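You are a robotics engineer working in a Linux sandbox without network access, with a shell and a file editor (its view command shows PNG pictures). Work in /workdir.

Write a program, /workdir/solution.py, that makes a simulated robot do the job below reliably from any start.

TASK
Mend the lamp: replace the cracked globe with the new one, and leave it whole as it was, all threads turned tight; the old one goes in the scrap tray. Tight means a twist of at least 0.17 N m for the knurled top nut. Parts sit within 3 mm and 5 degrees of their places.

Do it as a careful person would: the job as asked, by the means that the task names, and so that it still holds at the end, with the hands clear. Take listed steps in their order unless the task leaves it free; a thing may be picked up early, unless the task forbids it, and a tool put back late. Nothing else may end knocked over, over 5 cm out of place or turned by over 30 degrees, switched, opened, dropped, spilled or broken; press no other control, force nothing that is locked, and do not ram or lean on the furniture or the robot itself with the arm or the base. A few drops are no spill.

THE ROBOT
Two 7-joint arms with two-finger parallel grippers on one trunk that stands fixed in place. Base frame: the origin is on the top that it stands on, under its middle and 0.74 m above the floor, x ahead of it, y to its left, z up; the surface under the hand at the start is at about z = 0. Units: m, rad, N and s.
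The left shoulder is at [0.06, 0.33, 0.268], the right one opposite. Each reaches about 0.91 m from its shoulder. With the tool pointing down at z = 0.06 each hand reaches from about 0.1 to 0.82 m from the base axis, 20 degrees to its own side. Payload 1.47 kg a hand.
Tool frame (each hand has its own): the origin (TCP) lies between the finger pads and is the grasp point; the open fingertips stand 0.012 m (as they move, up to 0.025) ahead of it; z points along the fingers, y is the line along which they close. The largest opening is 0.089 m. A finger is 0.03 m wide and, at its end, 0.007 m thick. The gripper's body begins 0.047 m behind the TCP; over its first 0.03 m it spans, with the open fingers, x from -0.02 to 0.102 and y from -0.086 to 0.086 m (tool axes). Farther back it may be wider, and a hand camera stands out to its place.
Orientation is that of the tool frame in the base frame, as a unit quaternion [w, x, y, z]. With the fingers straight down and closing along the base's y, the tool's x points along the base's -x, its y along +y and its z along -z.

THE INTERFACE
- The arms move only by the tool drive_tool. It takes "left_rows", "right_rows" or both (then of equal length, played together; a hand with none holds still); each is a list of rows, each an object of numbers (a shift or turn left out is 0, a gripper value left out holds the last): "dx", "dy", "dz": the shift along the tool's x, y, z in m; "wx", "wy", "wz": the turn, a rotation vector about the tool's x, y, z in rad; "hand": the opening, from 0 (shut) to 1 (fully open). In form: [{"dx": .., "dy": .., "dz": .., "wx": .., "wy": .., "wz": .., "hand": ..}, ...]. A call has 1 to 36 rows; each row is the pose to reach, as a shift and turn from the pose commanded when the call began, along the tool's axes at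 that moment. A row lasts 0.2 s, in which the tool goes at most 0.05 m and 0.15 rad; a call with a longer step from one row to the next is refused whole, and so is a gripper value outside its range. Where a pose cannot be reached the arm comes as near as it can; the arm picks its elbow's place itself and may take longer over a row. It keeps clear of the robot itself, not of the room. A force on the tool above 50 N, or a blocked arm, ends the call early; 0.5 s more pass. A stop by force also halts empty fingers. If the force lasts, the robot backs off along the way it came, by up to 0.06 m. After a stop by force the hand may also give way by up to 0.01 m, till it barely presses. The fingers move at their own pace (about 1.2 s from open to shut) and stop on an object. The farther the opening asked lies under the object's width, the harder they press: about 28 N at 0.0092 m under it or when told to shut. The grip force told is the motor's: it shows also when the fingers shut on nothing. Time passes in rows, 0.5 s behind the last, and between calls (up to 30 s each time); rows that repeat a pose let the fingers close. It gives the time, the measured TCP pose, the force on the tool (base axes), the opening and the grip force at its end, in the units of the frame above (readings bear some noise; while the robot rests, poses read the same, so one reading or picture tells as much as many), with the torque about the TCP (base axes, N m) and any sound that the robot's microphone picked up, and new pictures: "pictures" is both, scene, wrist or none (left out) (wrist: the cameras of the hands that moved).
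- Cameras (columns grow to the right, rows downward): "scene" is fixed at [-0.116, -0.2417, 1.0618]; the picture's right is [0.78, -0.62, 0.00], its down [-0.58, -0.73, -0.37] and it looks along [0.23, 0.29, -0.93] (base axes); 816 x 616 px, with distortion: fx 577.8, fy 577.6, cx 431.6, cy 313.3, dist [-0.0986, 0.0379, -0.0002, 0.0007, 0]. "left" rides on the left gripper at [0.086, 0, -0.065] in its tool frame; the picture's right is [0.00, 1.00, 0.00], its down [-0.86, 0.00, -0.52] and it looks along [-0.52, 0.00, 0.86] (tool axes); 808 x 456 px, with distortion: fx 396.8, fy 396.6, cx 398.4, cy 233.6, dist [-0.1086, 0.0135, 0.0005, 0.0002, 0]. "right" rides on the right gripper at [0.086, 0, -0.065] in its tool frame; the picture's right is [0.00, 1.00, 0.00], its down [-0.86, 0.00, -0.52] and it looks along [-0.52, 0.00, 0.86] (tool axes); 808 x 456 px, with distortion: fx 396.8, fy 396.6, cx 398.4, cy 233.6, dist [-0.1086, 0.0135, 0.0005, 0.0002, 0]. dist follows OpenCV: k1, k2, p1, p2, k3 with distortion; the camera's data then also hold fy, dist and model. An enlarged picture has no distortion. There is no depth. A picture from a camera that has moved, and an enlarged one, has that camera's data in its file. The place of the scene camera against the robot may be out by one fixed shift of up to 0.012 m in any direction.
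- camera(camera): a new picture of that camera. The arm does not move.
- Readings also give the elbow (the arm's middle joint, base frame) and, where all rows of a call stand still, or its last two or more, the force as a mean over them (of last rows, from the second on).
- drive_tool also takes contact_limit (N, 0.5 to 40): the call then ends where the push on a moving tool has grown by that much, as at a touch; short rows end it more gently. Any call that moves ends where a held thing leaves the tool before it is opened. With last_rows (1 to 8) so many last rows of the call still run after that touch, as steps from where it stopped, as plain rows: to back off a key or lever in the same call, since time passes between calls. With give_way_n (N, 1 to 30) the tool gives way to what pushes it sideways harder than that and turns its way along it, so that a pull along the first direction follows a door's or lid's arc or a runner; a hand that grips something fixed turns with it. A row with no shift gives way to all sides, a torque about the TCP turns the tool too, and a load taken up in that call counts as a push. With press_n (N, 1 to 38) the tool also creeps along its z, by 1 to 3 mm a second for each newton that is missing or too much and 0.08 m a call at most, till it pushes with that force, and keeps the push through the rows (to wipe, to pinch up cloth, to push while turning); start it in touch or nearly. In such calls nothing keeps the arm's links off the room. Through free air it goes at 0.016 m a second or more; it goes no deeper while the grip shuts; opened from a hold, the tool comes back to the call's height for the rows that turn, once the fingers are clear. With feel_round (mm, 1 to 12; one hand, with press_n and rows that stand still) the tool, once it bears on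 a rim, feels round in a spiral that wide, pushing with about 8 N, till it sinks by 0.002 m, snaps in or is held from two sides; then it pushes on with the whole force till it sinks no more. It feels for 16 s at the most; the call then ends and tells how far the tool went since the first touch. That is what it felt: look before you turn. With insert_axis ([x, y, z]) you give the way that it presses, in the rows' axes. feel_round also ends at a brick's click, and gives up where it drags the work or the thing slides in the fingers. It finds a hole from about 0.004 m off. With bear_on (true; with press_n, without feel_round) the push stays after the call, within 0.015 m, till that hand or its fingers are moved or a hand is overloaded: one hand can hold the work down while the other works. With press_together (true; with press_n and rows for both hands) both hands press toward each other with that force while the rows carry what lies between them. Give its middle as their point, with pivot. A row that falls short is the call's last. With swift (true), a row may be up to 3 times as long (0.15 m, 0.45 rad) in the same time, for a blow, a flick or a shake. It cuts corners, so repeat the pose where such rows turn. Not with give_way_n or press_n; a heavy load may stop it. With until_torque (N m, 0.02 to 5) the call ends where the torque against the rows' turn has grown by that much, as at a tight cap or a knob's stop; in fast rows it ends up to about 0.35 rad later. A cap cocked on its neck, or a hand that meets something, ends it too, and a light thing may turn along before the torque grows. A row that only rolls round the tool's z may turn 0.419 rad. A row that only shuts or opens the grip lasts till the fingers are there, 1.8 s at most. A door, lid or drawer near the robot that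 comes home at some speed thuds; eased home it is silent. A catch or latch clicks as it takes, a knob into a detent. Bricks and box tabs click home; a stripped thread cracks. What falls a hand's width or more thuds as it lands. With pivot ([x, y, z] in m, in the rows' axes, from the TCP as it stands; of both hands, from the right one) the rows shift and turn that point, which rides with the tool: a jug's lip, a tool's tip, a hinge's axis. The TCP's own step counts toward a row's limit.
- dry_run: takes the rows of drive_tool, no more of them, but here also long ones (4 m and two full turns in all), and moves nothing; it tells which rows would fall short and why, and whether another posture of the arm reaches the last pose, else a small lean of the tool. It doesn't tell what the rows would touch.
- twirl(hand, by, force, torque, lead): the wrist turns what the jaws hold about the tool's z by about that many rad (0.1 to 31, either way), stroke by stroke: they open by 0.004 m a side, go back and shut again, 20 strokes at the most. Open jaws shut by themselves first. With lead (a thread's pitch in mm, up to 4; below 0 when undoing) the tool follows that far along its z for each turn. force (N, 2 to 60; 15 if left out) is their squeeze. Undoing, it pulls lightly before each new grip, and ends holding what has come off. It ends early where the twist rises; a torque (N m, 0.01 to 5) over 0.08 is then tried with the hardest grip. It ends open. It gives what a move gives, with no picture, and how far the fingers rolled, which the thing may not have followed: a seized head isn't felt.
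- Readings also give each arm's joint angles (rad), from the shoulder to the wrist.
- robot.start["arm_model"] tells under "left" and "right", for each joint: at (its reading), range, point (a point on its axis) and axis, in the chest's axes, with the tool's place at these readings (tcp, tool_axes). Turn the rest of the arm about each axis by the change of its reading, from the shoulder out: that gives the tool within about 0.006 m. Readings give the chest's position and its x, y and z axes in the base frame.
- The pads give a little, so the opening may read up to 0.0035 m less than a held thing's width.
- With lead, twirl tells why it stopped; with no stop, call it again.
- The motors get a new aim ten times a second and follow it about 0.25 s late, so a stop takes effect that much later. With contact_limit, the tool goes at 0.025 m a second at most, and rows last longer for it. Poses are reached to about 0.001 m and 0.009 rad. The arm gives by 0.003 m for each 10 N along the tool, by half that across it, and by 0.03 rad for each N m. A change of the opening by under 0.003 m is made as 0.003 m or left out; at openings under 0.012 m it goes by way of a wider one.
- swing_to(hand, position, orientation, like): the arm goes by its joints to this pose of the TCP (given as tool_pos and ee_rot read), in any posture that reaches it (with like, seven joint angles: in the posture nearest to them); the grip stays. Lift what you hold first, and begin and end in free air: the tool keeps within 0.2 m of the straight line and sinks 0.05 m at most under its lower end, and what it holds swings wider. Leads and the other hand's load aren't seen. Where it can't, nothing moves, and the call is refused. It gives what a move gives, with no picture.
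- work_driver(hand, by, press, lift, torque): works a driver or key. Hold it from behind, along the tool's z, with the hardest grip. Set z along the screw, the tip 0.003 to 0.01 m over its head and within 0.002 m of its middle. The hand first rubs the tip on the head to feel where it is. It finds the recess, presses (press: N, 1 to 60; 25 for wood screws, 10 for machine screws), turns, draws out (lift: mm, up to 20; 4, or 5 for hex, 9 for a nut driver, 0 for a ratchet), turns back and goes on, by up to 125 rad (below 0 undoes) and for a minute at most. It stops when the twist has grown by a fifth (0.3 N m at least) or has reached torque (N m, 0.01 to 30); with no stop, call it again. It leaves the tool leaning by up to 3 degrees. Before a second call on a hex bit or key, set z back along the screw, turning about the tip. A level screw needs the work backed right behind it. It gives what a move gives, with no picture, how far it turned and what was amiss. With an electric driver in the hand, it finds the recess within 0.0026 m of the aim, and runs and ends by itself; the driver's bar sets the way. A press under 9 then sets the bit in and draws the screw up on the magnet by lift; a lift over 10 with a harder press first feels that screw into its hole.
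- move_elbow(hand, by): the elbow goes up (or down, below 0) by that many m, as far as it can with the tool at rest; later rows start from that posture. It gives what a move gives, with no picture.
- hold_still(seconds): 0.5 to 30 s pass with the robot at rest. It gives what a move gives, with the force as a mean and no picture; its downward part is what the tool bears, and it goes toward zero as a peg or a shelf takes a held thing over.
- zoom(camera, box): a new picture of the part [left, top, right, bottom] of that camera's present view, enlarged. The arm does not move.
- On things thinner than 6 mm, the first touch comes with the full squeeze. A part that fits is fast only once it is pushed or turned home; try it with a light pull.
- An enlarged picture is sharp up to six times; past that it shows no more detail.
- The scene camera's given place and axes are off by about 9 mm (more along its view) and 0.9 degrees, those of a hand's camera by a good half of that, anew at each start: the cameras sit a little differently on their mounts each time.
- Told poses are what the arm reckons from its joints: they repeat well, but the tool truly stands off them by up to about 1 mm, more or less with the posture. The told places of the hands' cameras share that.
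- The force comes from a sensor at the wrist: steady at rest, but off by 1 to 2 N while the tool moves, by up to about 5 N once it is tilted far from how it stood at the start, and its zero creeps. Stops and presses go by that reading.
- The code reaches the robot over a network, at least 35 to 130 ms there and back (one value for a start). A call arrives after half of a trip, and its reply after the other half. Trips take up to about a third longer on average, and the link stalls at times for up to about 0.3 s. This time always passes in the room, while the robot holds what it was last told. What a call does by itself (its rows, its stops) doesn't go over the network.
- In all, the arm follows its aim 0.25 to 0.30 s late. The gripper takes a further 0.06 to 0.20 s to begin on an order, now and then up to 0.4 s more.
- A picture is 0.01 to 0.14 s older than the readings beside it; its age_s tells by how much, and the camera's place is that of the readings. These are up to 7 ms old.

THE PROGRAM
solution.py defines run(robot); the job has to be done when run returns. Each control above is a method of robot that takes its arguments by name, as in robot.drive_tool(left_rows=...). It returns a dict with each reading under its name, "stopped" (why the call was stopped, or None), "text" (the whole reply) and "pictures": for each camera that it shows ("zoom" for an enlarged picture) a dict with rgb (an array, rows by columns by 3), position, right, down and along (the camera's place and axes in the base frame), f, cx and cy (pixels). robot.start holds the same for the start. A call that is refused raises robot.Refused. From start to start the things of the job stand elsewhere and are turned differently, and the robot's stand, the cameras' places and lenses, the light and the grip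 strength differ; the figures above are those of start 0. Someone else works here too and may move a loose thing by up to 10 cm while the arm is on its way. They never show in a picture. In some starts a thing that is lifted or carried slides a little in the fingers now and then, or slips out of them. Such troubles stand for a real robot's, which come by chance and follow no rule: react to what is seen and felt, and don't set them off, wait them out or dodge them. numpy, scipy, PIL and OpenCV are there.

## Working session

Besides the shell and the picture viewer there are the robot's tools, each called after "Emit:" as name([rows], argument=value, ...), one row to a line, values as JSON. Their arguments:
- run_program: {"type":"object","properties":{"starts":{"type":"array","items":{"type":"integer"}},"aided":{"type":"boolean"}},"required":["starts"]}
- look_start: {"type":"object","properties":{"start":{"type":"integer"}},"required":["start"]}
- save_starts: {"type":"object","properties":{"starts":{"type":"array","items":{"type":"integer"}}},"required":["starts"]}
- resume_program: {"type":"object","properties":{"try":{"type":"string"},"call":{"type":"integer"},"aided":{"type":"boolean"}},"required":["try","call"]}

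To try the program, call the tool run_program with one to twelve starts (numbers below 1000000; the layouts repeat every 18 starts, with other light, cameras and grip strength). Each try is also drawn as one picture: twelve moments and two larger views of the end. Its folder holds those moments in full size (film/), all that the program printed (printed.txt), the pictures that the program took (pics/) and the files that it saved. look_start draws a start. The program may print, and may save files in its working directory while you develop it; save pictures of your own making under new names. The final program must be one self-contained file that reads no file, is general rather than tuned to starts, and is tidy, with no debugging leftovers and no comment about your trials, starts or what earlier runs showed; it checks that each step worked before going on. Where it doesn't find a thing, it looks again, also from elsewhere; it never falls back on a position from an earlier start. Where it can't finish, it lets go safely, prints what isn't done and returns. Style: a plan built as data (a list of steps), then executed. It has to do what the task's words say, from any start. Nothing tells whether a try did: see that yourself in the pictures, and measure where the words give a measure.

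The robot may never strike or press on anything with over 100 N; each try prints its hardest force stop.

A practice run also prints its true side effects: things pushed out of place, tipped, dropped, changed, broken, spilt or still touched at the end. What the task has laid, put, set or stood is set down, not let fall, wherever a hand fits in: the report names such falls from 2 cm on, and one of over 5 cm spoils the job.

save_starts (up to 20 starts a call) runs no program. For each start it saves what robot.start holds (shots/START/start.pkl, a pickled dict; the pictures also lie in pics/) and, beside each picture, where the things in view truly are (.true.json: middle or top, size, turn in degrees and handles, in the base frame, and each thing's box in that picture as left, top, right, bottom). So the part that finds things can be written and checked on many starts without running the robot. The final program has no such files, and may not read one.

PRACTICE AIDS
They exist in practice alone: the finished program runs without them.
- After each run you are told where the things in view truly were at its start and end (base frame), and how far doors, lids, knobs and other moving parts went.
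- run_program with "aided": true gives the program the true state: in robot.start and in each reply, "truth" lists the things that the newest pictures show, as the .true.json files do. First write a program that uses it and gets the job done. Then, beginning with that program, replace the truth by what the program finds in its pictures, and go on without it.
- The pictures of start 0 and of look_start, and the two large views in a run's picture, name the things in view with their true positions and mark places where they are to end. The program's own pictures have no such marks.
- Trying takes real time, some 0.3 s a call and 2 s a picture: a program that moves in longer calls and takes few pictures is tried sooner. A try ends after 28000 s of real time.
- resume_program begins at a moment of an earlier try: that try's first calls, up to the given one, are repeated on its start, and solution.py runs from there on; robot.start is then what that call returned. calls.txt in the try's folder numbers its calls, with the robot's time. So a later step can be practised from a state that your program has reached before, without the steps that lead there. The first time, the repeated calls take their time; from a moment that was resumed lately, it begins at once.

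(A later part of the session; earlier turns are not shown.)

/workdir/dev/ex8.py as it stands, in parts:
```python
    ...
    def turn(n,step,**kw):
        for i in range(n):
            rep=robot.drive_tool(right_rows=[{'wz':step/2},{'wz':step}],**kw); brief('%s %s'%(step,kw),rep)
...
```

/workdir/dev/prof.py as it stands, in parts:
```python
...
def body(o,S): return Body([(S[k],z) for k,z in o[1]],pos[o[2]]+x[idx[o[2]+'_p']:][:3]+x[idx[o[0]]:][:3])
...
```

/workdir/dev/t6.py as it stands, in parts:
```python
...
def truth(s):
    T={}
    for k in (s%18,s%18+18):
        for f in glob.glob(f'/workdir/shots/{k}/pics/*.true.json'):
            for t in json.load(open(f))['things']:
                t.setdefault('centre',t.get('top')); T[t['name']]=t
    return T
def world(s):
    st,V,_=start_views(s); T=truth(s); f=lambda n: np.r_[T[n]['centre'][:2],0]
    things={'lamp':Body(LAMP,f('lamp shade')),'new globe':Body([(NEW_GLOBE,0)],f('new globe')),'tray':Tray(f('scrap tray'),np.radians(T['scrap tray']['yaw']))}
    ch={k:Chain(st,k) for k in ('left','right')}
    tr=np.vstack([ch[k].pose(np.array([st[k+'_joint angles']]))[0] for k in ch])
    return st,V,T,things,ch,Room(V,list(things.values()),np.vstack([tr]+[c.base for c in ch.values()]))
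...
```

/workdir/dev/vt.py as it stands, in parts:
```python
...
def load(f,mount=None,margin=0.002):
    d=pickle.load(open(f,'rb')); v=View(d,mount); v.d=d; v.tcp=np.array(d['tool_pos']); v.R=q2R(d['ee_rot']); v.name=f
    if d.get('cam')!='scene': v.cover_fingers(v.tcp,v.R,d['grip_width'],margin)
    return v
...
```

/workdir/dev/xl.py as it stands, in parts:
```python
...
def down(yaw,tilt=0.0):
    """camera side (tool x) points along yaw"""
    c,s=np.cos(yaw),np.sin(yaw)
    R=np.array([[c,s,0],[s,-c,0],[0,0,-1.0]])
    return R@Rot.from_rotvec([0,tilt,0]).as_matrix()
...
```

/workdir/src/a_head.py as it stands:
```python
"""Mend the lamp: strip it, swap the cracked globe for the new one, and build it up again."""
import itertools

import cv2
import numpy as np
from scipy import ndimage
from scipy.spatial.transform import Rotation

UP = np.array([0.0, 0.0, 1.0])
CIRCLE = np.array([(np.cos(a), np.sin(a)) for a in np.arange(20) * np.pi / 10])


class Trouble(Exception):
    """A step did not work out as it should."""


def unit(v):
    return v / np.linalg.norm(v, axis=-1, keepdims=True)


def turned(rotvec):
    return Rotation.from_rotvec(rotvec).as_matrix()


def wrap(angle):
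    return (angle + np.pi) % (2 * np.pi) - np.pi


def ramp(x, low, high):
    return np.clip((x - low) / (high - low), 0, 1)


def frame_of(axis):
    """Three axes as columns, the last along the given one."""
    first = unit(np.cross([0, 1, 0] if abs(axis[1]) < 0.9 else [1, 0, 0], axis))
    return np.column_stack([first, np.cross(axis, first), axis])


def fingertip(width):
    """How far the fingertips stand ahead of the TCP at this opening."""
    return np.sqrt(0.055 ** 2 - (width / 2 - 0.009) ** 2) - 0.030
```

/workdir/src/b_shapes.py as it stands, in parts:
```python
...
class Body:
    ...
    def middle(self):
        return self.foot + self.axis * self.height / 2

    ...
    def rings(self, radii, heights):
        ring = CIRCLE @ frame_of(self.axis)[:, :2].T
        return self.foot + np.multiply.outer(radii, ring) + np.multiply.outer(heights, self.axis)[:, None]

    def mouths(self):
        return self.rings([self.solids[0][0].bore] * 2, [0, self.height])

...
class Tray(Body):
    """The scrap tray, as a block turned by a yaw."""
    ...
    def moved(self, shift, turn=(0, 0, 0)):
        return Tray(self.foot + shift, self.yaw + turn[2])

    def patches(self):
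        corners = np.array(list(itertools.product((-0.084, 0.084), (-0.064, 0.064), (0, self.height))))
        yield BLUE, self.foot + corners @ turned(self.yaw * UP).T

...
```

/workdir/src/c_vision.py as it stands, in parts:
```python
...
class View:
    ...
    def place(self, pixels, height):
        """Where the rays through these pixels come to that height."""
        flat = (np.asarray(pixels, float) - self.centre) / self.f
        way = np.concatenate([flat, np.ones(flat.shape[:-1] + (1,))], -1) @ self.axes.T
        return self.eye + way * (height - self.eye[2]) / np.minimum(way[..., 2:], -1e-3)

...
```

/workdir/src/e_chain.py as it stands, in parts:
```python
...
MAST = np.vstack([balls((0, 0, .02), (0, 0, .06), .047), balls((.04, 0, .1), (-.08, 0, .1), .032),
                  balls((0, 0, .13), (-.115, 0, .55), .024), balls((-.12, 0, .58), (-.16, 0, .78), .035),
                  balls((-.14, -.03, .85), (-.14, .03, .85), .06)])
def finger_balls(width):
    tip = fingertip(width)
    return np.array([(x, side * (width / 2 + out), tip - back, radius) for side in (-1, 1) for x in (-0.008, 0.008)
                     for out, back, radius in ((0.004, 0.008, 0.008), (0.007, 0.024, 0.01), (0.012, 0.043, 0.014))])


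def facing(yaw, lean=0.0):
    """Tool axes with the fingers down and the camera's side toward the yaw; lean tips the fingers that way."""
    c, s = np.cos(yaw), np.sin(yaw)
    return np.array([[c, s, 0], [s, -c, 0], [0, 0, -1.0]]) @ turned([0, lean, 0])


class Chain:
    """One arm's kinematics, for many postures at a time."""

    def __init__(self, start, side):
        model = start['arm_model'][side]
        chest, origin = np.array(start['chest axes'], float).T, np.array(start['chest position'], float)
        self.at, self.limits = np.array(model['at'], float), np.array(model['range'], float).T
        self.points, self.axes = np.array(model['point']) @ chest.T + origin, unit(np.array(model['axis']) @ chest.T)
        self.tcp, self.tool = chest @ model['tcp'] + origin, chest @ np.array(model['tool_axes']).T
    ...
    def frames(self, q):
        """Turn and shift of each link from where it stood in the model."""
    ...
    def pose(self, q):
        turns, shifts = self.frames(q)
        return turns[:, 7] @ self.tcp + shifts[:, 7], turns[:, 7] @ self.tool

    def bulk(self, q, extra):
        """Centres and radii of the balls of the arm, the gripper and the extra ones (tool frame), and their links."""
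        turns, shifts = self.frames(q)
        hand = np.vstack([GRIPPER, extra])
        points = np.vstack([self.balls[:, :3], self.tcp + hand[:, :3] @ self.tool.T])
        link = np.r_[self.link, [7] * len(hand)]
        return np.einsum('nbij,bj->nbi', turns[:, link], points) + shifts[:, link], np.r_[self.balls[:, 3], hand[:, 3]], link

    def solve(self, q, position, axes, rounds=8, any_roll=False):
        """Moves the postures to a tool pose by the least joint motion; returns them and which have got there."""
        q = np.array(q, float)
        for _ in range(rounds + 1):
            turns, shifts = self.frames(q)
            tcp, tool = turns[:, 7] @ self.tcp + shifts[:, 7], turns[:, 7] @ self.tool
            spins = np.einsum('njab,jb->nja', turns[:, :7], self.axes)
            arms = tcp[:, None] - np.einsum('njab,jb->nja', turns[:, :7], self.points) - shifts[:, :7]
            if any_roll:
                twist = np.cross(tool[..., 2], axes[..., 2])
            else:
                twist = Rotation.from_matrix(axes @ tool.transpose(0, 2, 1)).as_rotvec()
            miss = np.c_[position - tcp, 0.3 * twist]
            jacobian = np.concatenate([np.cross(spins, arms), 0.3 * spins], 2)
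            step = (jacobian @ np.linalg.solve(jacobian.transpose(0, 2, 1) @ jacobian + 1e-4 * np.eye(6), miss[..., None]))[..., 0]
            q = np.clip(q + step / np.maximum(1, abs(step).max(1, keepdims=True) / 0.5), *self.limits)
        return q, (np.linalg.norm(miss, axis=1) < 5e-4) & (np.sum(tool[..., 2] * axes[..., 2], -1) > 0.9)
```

View /workdir/dev/m.png

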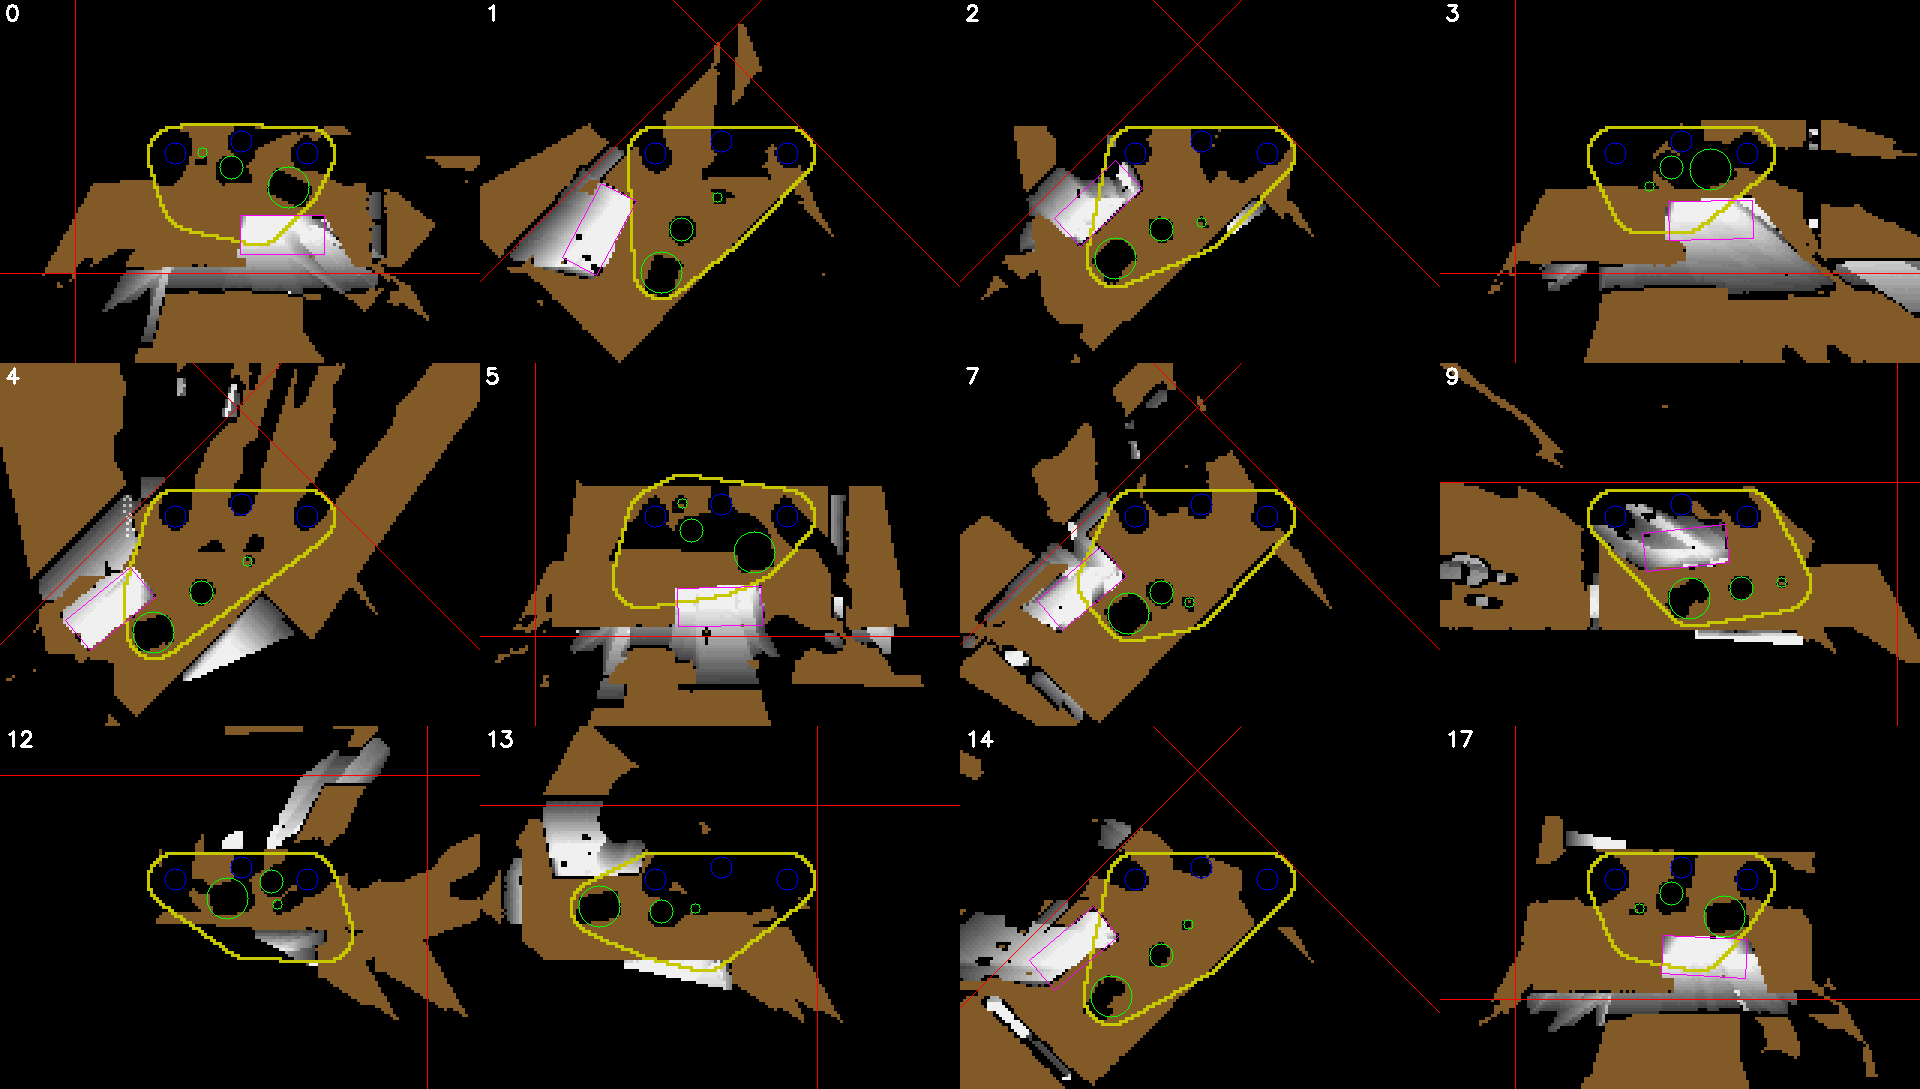

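```bash
cd /workdir && python3 - <<'E'
s=open('src/e_chain.py').read()
old=s[s.index('    def solve('):]
new='''    def motion(self, q):
        """The tool's place and axes, and how each joint shifts and turns it (turns weighed by 0.3 m)."""
        turns, shifts = self.frames(q)
        tcp, tool = turns[:, 7] @ self.tcp + shifts[:, 7], turns[:, 7] @ self.tool
        spins = np.einsum('njab,jb->nja', turns[:, :7], self.axes)
        levers = tcp[:, None] - np.einsum('njab,jb->nja', turns[:, :7], self.points) - shifts[:, :7]
        return tcp, tool, np.concatenate([np.cross(spins, levers), 0.3 * spins], 2)

    def solve(self, q, position, axes, rounds=5, any_roll=False):
        """Moves the postures to a tool pose by the least joint motion; returns them and which have got there."""
        for _ in range(rounds + 1):
            tcp, tool, rates = self.motion(q)
            if any_roll:
                twist = np.cross(tool[..., 2], axes[..., 2])
            else:
                twist = Rotation.from_matrix(axes @ tool.transpose(0, 2, 1)).as_rotvec()
            miss = np.c_[position - tcp, 0.3 * twist]
            step = (rates @ np.linalg.solve(rates.transpose(0, 2, 1) @ rates + 1e-4 * np.eye(6), miss[..., None]))[..., 0]
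            q = np.clip(q + step / np.maximum(1, abs(step).max(1, keepdims=True) / 0.5), *self.limits)
        return q, (np.linalg.norm(miss, axis=1) < 5e-4) & (np.sum(tool[..., 2] * axes[..., 2], -1) > 0.9)
'''
s=s.replace(old,new)
old=s[s.index('def facing('):s.index('class Chain')]
s=s.replace(old,'''def body_balls(body):
    """Balls that cover a small body."""
    inset = min(0.3 * body.radius, body.height / 2)
    centres = body.rings([0.6 * body.radius] * 2, [inset, body.height - inset])[:, ::3].reshape(-1, 3)
    return np.c_[centres, np.full(len(centres), 0.55 * body.radius)]


''')
open('src/e_chain.py','w').write(s)
s=open('src/b_shapes.py').read()
s=s.replace('''    def mouths(self):''','''    def drums(self):
        """Upright cylinders that hold it, as (x, y, radius, bottom, top)."""
        if self.axis[2] < 0.95:
            return [(*self.middle[:2], np.hypot(self.radius, self.height / 2), 0, self.middle[2] + self.radius)]
        return [(*self.foot[:2], solid.radius, self.foot[2] + lift, self.foot[2] + lift + solid.height)
                for solid, lift in self.solids]

    def mouths(self):''')
s=s.replace('''        return Tray(self.foot + shift, self.yaw + turn[2])
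''','''        return Tray(self.foot + shift, self.yaw + turn[2])

    def drums(self):
        return [(*self.foot[:2], self.radius, 0, self.height)]
''')
open('src/b_shapes.py','w').write(s)
s=open('src/a_head.py').read()
s=s.replace("CIRCLE =","DOWNWARD = np.diag([-1.0, 1.0, -1.0])\nCIRCLE =")
open('src/a_head.py','w').write(s)
E
cat > src/g_route.py <<'E'

# ---------------------------------------------------------------- planning (costs are in seconds)

BLOCKED = 1000.0


def strain(gap, margin=0.05):
    return 20 * np.maximum(1 - gap / margin, 0) ** 2


def duration(a, b):
    move = abs(a - b)
    return move.max(-1) + 0.4 * move[..., :6].sum(-1)


def ball_gap(centres, radii, others, other_radii):
    """The least gap between two sets of balls, for each posture."""
    square = np.sum(centres ** 2, -1)[..., None] + np.sum(others ** 2, -1)[..., None, :] \
        - 2 * centres @ np.swapaxes(others, -1, -2)
    return (np.sqrt(np.maximum(square, 0)) - radii[:, None] - other_radii).min((-1, -2))


class Planner:
    """Finds postures and routes for one arm with what it holds (extra: balls in the tool frame)."""

    def __init__(self, chain, extra, room, things, robot_balls, shunned=()):
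        self.chain, self.extra, self.room, self.things = chain, extra, room, things
        self.robot_balls, self.shunned = robot_balls, np.reshape(shunned, (-1, 7))

    def crowding(self, q, target=None):
        """What it costs to be in these postures. With a target, the hand may touch that thing and the bench."""
        centres, radii, link = self.chain.bulk(q, self.extra)
        moving, wary = link >= 2, (link >= 2) & ((link < 7) | (target is None))
        gaps = [ball_gap(centres[:, moving], radii[moving], self.robot_balls[:, :3], self.robot_balls[:, 3]),
                (centres[:, wary, 2] - radii[wary]).min(1)]
        for outer, inner in ((link == 7, link <= 3), ((link == 5) | (link == 6), link <= 2)):
            gaps.append(ball_gap(centres[:, outer], radii[outer], centres[:, inner], radii[inner]))
        for name, thing in self.things.items():
            which = wary if name == target else moving
            x, y, z = np.moveaxis(centres[:, which], -1, 0)
            for at_x, at_y, radius, bottom, top in thing.drums():
                aside = np.maximum(np.hypot(x - at_x, y - at_y) - radius, 0)
                gaps.append((np.hypot(aside, z - np.clip(z, bottom, top)) - radii[which]).min(1))
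        gap = np.min(gaps, 0)
        clutter, ground = ((x - radii[moving]).min(1) for x in self.room.gaps(centres[:, moving]))
        return BLOCKED * (gap < 0.004) + strain(gap) + strain(clutter) + 0.5 * strain(ground, 0.03)

    def awkwardness(self, q):
        """The cost of working near joint limits, near full stretch, or as in a posture that has failed."""
        spare = np.minimum(q - self.chain.limits[0], self.chain.limits[1] - q).min(1)
        agility = np.linalg.svd(self.chain.motion(q)[2], compute_uv=False)[:, -1]
        failed = np.sum(abs(q[:, None] - self.shunned).max(2) < 0.35, 1)
        return strain(spare, 0.45) + strain(agility, 0.11) + 30 * failed

    def stations(self, place, low, high, target, span=0.0):
        """Ways to work up and down over a place, and to roll through a span at the low end.
        Returns their costs and their postures (station, step, joint), which run from the top down."""
        chain, bottom = self.chain, np.r_[place[:2], low]
        seeds = np.random.default_rng(0).uniform(*(0.7 * chain.limits + 0.3 * chain.limits.mean(0)), (160, 7))
        seeds[:, 0] = chain.sense * np.arctan2(*(bottom - chain.base)[1::-1])
        seeds[:60, 1:6] = [-0.3, 0, 2, 0, 1.3] + 0.5 * seeds[:60, 1:6] * [0, 1, 0, 0, 0]
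        q, reached = chain.solve(seeds, bottom, DOWNWARD, rounds=30, any_roll=True)
        q = q[reached] * ([1] * 6 + [0])
        q = q[np.sort(np.unique(np.round(q / 0.3), axis=0, return_index=True)[1])]
        if len(q) == 0:
            return np.array([10 * BLOCKED]), chain.at[None, None]
        rolls = np.arange(-6, 7) * 0.4 * (1 - span / 5.5)
        q = (q[:, None] + np.outer(rolls, np.eye(7)[6])).reshape(-1, 7)
        cost = self.crowding(q, target) + self.awkwardness(q)
        q = q[np.argsort(cost + 0.5 * abs(q[:, [2, 4]]).sum(1))[:130]]
        axes, steps, lost = chain.pose(q)[1], [q], np.zeros(len(q), bool)
        for height in np.linspace(low, high, int(np.ceil((high - low) / 0.06)) + 1)[1:]:
            above, reached = chain.solve(steps[0], np.r_[place[:2], height], axes)
            steps.insert(0, above)
            lost |= ~reached
        for way in (-1, 1) if span else ():
            rolled = q
            for angle in np.linspace(0, way * span / 2, 5)[1:]:
                rolled, reached = chain.solve(rolled, bottom, axes @ turned(angle * UP))
                steps.append(rolled)
                lost |= ~reached
        cost = np.max([self.crowding(step, target) + self.awkwardness(step) for step in steps], 0)
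        return cost + BLOCKED * lost, np.stack(steps, 1)

    def leg_costs(self, starts, goals):
        counts = np.ceil(duration(starts, goals) / 0.16).astype(int) + 1
        q = np.vstack([np.linspace(a, b, n + 2)[1:-1] for a, b, n in zip(starts, goals, counts)])
        cost = np.concatenate([self.crowding(chunk) for chunk in np.array_split(q, len(q) // 500 + 1)])
        return np.array([leg.max() + 0.1 * leg.sum() for leg in np.split(cost, np.cumsum(counts)[:-1])]) \
            + duration(starts, goals) + 1

    def route(self, start, goal):
        """The cheapest way found from one posture to another, as its cost and the postures to go by."""
        best = self.leg_costs(start[None], goal[None])[0], [start, goal]
        fair = duration(start, goal) + 4 + 2 * self.crowding(np.array([start, goal])).max()
        for spread in (0.3, 0.7):
            if best[0] < fair + 20 * (spread > 0.5):
                break
            chance = np.random.default_rng(len(self.shunned))
            vias = start + np.outer(np.linspace(0, 1, 120), goal - start) + spread * chance.normal(size=(120, 7))
            places = self.chain.pose(vias)[0]
            places[:, 2] = np.clip(places[:, 2], 0.4, 0.55)
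            vias[::2] = self.chain.solve(vias[::2], places[::2], DOWNWARD, any_roll=True)[0]
            vias = np.clip(vias, self.chain.limits[0] + 0.15, self.chain.limits[1] - 0.15)
            detour = self.crowding(vias) + 0.5 * self.awkwardness(vias) + duration(start, vias) + duration(vias, goal)
            nodes = np.vstack([start, vias[np.argsort(detour)[:int(12 + 20 * spread)]], goal])
            costs, pairs = np.zeros((len(nodes), len(nodes))), np.triu_indices(len(nodes), 1)
            costs[pairs] = self.leg_costs(nodes[pairs[0]], nodes[pairs[1]])
            total, before = dijkstra(costs, directed=False, indices=len(nodes) - 1, return_predecessors=True)
            order = [0]
            while before[order[-1]] >= 0:
                order.append(before[order[-1]])
            if total[0] < best[0]:
                best = total[0], list(nodes[order])
        return best
E
sed -i 's/^from scipy.spatial.transform/from scipy.sparse.csgraph import dijkstra\nfrom scipy.spatial.transform/' src/a_head.py
cat > dev/t7.py <<'E'
__name__='x'
exec(open('/workdir/dev/t6.py').read())
for s in map(int,sys.argv[1:]):
    st,V,T,things,ch,room=world(s); print('start',s)
    for side,o in (('left','right'),('right','left')):
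        c,r,l=ch[o].bulk(np.array([st[o+'_joint angles']]),finger_balls(.089)); B=np.vstack([MAST,np.c_[c[0],r][l<2]])
        P=Planner(ch[side],finger_balls(.07),room,things,B); q0=np.array(st[side+'_joint angles'])
        for n,lo,hi,span in (('lamp',.24,.34,4),('lamp',.18,.34,0),('new globe',.088,.34,0),('tray',.092,.34,0)):
            t=time.time(); cost,q=P.stations(things[n].foot,lo,hi,n,span); k=np.argmin(cost+.3*duration(q0,q[:,0])); t1=time.time()
            rc,rt=P.route(q0,q[k,0]) if cost[k]<BLOCKED else (0,[])
            print('  %-5s %-9s r=%.2f span %d cost %6.1f'%(side,n,np.linalg.norm(things[n].foot-ch[side].base),span,cost[k]),np.round(q[k,0],1),'route %.0f/%d'%(rc,len(rt)),'%.1f+%.1fs'%(t1-t,time.time()-t1))
E
python3 dev/t7.py 0 2 5 9 12 13 14
```

```text
start 0
  left  lamp      r=0.39 span 4 cost    1.1 [ 1.  -0.3  0.4  2.   0.1  1.4 -0.7] route 5/2 0.2+0.0s
  left  lamp      r=0.39 span 0 cost    0.5 [ 0.6 -0.4  0.6  2.   0.2  1.4 -2. ] route 3/2 0.1+0.0s
  left  new globe r=0.52 span 0 cost    4.2 [ 1.1  0.2  0.5  1.5 -0.1  1.5 -2.5] route 2/2 0.1+0.0s
  left  tray      r=0.19 span 0 cost   18.6 [-0.  -0.5  0.3  2.2 -3.  -1.5 -1.3] route 13/4 0.1+0.2s
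  right lamp      r=0.29 span 4 cost   21.6 [ 0.1  1.5  2.5  2.1 -0.9  2.3 -0.6] route 123/3 0.2+0.2s
  right lamp      r=0.29 span 0 cost    5.8 [ 0.   1.5  2.5  2.2 -0.8  2.2 -0.8] route 125/3 0.1+0.2s
  right new globe r=0.14 span 0 cost   42.7 [ 2.3 -0.7 -0.3  2.3  3.  -1.5  1.2] route 157/4 0.1+0.3s
  right tray      r=0.59 span 0 cost    3.0 [ 1.3  0.4 -0.1  1.1  0.   1.6 -2.4] route 120/2 0.1+0.0s
start 2
  left  lamp      r=0.65 span 4 cost 1017.2 [ 0.9  1.   0.1  0.3 -0.1  1.9 -0.7] route 0/0 0.2+0.0s
  left  lamp      r=0.65 span 0 cost 1017.3 [ 0.9  0.9  0.1  0.3 -0.1  1.9 -1.2] route 0/0 0.1+0.0s
  left  new globe r=0.48 span 0 cost    0.0 [ 0.6 -0.   0.1  1.7  0.   1.4 -2.4] route 1/2 0.1+0.0s
  left  tray      r=0.92 span 0 cost 10000.0 [ 0.6 -0.   0.2  1.5  0.   1.6 -2.4] route 0/0 0.0+0.0s
  right lamp      r=0.40 span 4 cost    0.0 [-0.2 -0.3  0.4  2.   0.1  1.4  0.7] route 4/2 0.2+0.0s
  right lamp      r=0.40 span 0 cost    0.0 [-0.3 -0.3  0.6  2.   0.2  1.4  2.4] route 2/2 0.1+0.0s
  right new globe r=0.48 span 0 cost    0.0 [ 0.4  0.   0.4  1.7 -0.   1.4  1.5] route 4/2 0.1+0.0s
  right tray      r=0.54 span 0 cost    0.5 [-0.3  0.2  0.2  1.5 -0.   1.5  2. ] route 3/2 0.1+0.0s
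start 5
  left  lamp      r=0.48 span 4 cost    0.2 [ 1.   0.   0.4  1.7 -0.   1.4 -0.7] route 3/2 0.2+0.0s
  left  lamp      r=0.48 span 0 cost    0.0 [ 1.2  0.   0.2  1.7 -0.   1.4 -2.4] route 2/2 0.1+0.0s
  left  new globe r=0.53 span 0 cost    3.4 [ 1.2  0.2  0.5  1.5 -0.1  1.5 -1.7] route 2/2 0.1+0.0s
  left  tray      r=0.25 span 0 cost   15.3 [-0.4 -0.4  0.7  2.  -2.8 -1.5  0.7] route 9/3 0.1+0.2s
  right lamp      r=0.19 span 4 cost  217.2 [ 2.4 -1.3 -0.5  2.4 -0.5  1.9 -0.7] route 58/4 0.2+0.2s
  right lamp      r=0.19 span 0 cost   13.3 [-0.6  1.4  2.7  2.4 -0.5  2.   0. ] route 21/4 0.1+0.2s
  right new globe r=0.15 span 0 cost   12.9 [ 2.8 -0.7 -0.4  2.3  2.9 -1.5  1.6] route 21/4 0.1+0.3s
  right tray      r=0.53 span 0 cost    0.3 [ 1.1  0.2  0.2  1.5 -0.   1.5  2.4] route 8/3 0.1+0.1s
start 9
  left  lamp      r=0.36 span 4 cost    0.0 [-0.3 -0.4  0.3  2.1  0.1  1.4  0.7] route 4/2 0.2+0.0s
  left  lamp      r=0.36 span 0 cost    0.0 [-0.1 -0.4  0.1  2.1  0.1  1.4  2.4] route 2/2 0.1+0.0s
  left  new globe r=0.37 span 0 cost    0.0 [-0.6 -0.4  0.1  2.1  0.   1.4  2.4] route 2/2 0.1+0.0s
  left  tray      r=0.50 span 0 cost    0.1 [ 0.4  0.1  0.2  1.6 -0.   1.4  2.4] route 5/2 0.1+0.0s
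  right lamp      r=0.73 span 4 cost 10000.0 [ 0.9 -0.   0.1  1.6  0.   1.6 -2.2] route 0/0 0.0+0.0s
  right lamp      r=0.73 span 0 cost 10000.0 [ 0.9 -0.   0.1  1.6  0.   1.6 -2.2] route 0/0 0.0+0.0s
  right new globe r=0.90 span 0 cost 10000.0 [ 0.9 -0.   0.1  1.6  0.   1.6 -2.2] route 0/0 0.0+0.0s
  right tray      r=0.55 span 0 cost    1.1 [ 1.   0.3 -0.3  1.4  0.1  1.5 -2.4] route 2/2 0.1+0.0s
start 12
  left  lamp      r=0.18 span 4 cost  222.1 [ 2.3 -1.2 -0.3  2.4 -0.3  1.8 -0.3] route 60/4 0.2+0.7s
  left  lamp      r=0.18 span 0 cost    6.8 [ 2.8 -1.3 -0.4  2.4 -0.5  2.   2. ] route 62/5 0.1+0.2s
  left  new globe r=0.19 span 0 cost   19.2 [ 2.  -0.6 -0.6  2.2  2.8 -1.5 -2. ] route 52/3 0.1+0.3s
  left  tray      r=0.41 span 0 cost    0.1 [ 0.9 -0.2  0.4  2.   0.1  1.4  1.5] route 31/2 0.1+0.0s
  right lamp      r=0.48 span 4 cost    1.7 [ 1.3  0.   0.2  1.7 -0.   1.4 -0.3] route 3/2 0.2+0.0s
  right lamp      r=0.48 span 0 cost    0.0 [ 1.3  0.   0.2  1.7 -0.   1.4 -2.4] route 2/2 0.1+0.0s
  right new globe r=0.53 span 0 cost   11.1 [ 1.2  0.2  0.2  1.5 -0.   1.5  0.4] route 4/2 0.1+0.0s
  right tray      r=0.28 span 0 cost   11.0 [-0.1 -0.4  0.9  1.9 -2.8 -1.5 -1.9] route 9/3 0.1+0.2s
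start 13
  left  lamp      r=0.65 span 4 cost 1017.1 [ 1.3  1.  -0.   0.3  0.   1.9 -0.7] route 0/0 0.2+0.0s
  left  lamp      r=0.65 span 0 cost 1017.2 [ 1.3  1.  -0.   0.3  0.   1.9 -2.4] route 0/0 0.1+0.0s
  left  new globe r=0.48 span 0 cost    0.0 [ 1.   0.   0.3  1.7 -0.   1.4 -2.5] route 2/2 0.1+0.0s
  left  tray      r=0.95 span 0 cost 10000.0 [ 0.8  0.1  0.1  1.5 -0.   1.5 -2.2] route 0/0 0.0+0.0s
  right lamp      r=0.16 span 4 cost  307.9 [ 1.6 -1.4 -0.4  2.4 -0.5  2.1 -0.6] route 129/3 0.2+0.1s
  right lamp      r=0.16 span 0 cost   28.0 [-0.9 -0.7  0.5  2.3 -2.8 -1.6  2. ] route 85/5 0.1+0.3s
  right new globe r=0.25 span 0 cost    7.3 [-0.9  1.2  2.5  2.3 -0.6  1.9  0.4] route 59/2 0.1+0.0s
  right tray      r=0.31 span 0 cost    0.0 [ 0.8  0.9 -2.4  2.2  0.6  1.7 -0.7] route 68/4 0.1+0.6s
start 14
  left  lamp      r=0.65 span 4 cost 1017.3 [ 0.9  0.9  0.1  0.3 -0.1  1.9 -0.7] route 0/0 0.2+0.0s
  left  lamp      r=0.65 span 0 cost 1017.3 [ 0.9  0.9  0.1  0.3 -0.1  1.9 -1.2] route 0/0 0.1+0.0s
  left  new globe r=0.45 span 0 cost    0.0 [ 0.9 -0.1  0.1  1.8  0.   1.4 -2. ] route 2/2 0.1+0.0s
  left  tray      r=0.97 span 0 cost 10000.0 [ 0.7  0.   0.1  1.4 -0.   1.7 -2.4] route 0/0 0.0+0.0s
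  right lamp      r=0.40 span 4 cost    0.0 [ 0.5 -0.3 -0.1  2.  -0.   1.4 -0.7] route 312/2 0.2+0.0s
  right lamp      r=0.40 span 0 cost    0.0 [ 0.5 -0.3 -0.1  2.  -0.   1.4 -2. ] route 253/2 0.1+0.0s
  right new globe r=0.35 span 0 cost    1.4 [ 0.7 -0.4  0.1  2.1  0.1  1.4 -2.4] route 279/2 0.1+0.0s
  right tray      r=0.60 span 0 cost    3.5 [-0.2  0.5 -0.   1.1  0.   1.6 -1.2] route 244/2 0.1+0.0s
```

```bash
cd /workdir && cat > dev/t8.py <<'E'
__name__='x'
exec(open('/workdir/dev/t6.py').read())
for s in range(36):
    st=pickle.load(open(f'/workdir/shots/{s}/start.pkl','rb')); T=truth(s); t=T['lamp shade']; R=turned(np.radians(t['yaw'])*UP); out='%2d'%s
    for k in ('left','right'):
        c,r,l=Chain(st,k).bulk(np.array([st[k+'_joint angles']]),finger_balls(.089)); u=(c[0]-np.r_[t['centre'][:2],0])@R
        i=np.argmax(u[:,1]+r); j=np.argmax(u[:,0]+r)
        out+=' | %s v %.3f (z %.2f) u %.3f (z %.2f)'%(k,u[i,1]+r[i],u[i,2],u[j,0]+r[j],u[j,2])
    m=(MAST[:,:3]-np.r_[t['centre'][:2],0])@R
    if s in (0,1,2,4,6,8,9,11,12,13,14,15,26,27,33): print(out,'mast v %.2f'%(m[:,1]+MAST[:,3]).max(), np.round(st['right_joint angles'],1))
E
python3 dev/t8.py; python3 - <<'E'
import cv2,numpy as np
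ims=[cv2.imread(f'/workdir/shots/{s}/pics/'+[f for f in __import__('os').listdir(f'/workdir/shots/{s}/pics') if 'scene' in f and f.endswith('png')][0]) for s in (4,13,31,32)]
H=max(i.shape[0] for i in ims); W=max(i.shape[1] for i in ims); S=np.zeros((2*H,2*W,3),np.uint8)
for k,i in enumerate(ims): S[k//2*H:k//2*H+i.shape[0],k%2*W:k%2*W+i.shape[1]]=i
cv2.imwrite('/workdir/dev/m.png',S)
E
```

```text
 0 | left v 0.313 (z 0.56) u -0.058 (z 0.53) | right v 0.234 (z 0.59) u 0.518 (z 0.50) mast v -0.06 [ 1.2 -0.7 -0.4  1.9 -0.3  2.  -2.4]
 1 | left v 0.021 (z 0.38) u 0.698 (z 0.03) | right v 0.563 (z 0.51) u 0.297 (z 0.27) mast v 0.35 [ 1.2 -0.8 -0.4  1.9 -0.3  2.  -2.4]
 2 | left v 0.021 (z 0.38) u 0.698 (z 0.03) | right v 0.417 (z 0.03) u 0.344 (z 0.53) mast v 0.35 [-1.  -0.6  0.5  2.   0.3  1.7  2.6]
 4 | left v 0.047 (z 0.56) u 0.698 (z 0.03) | right v 0.418 (z 0.03) u 0.278 (z 0.44) mast v 0.35 [-1.4 -0.4  0.9  1.7  0.3  1.7  2.6]
 6 | left v 0.021 (z 0.38) u 0.698 (z 0.03) | right v 0.547 (z 0.52) u 0.296 (z 0.27) mast v 0.35 [ 1.2 -0.7 -0.4  1.8 -0.3  2.  -2.4]
 8 | left v 0.022 (z 0.27) u 0.698 (z 0.03) | right v 0.589 (z 0.49) u 0.297 (z 0.27) mast v 0.35 [ 1.1 -0.9 -0.4  2.1 -0.3  1.9 -2.4]
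 9 | left v 0.460 (z 0.56) u 0.296 (z 0.49) | right v 0.474 (z 0.38) u -0.162 (z 0.45) mast v 0.62 [ 0.9 -0.   0.1  1.6  0.   1.6 -2.2]
11 | left v 0.022 (z 0.27) u 0.709 (z 0.45) | right v 0.574 (z 0.50) u 0.297 (z 0.27) mast v 0.35 [ 1.1 -0.8 -0.4  1.9 -0.3  2.1 -2.4]
12 | left v 0.176 (z 0.54) u 0.350 (z 0.45) | right v 0.125 (z 0.38) u -0.030 (z 0.47) mast v 0.27 [ 0.9 -0.1  0.1  1.6  0.   1.6 -2.2]
13 | left v 0.266 (z 0.27) u 0.687 (z 0.03) | right v 0.315 (z 0.33) u 0.052 (z 0.47) mast v 0.42 [ 1.2 -1.  -0.6  2.  -0.5  2.  -2.4]
14 | left v 0.022 (z 0.27) u 0.698 (z 0.03) | right v 0.589 (z 0.49) u 0.297 (z 0.27) mast v 0.35 [ 1.1 -0.9 -0.4  2.  -0.3  2.  -2.4]
15 | left v 0.022 (z 0.38) u 0.698 (z 0.45) | right v 0.550 (z 0.52) u 0.297 (z 0.27) mast v 0.35 [ 1.2 -0.7 -0.4  1.8 -0.3  2.  -2.4]
26 | left v 0.044 (z 0.56) u 0.698 (z 0.03) | right v 0.578 (z 0.50) u 0.297 (z 0.27) mast v 0.35 [ 1.1 -0.8 -0.4  2.  -0.3  2.  -2.4]
27 | left v 0.455 (z 0.44) u 0.260 (z 0.50) | right v 0.468 (z 0.27) u -0.135 (z 0.42) mast v 0.62 [ 0.8  0.2  0.1  1.5 -0.   1.5 -2.2]
33 | left v 0.024 (z 0.38) u 0.734 (z 0.44) | right v 0.563 (z 0.51) u 0.297 (z 0.27) mast v 0.35 [ 1.1 -0.8 -0.4  1.8 -0.3  2.  -2.4]
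```

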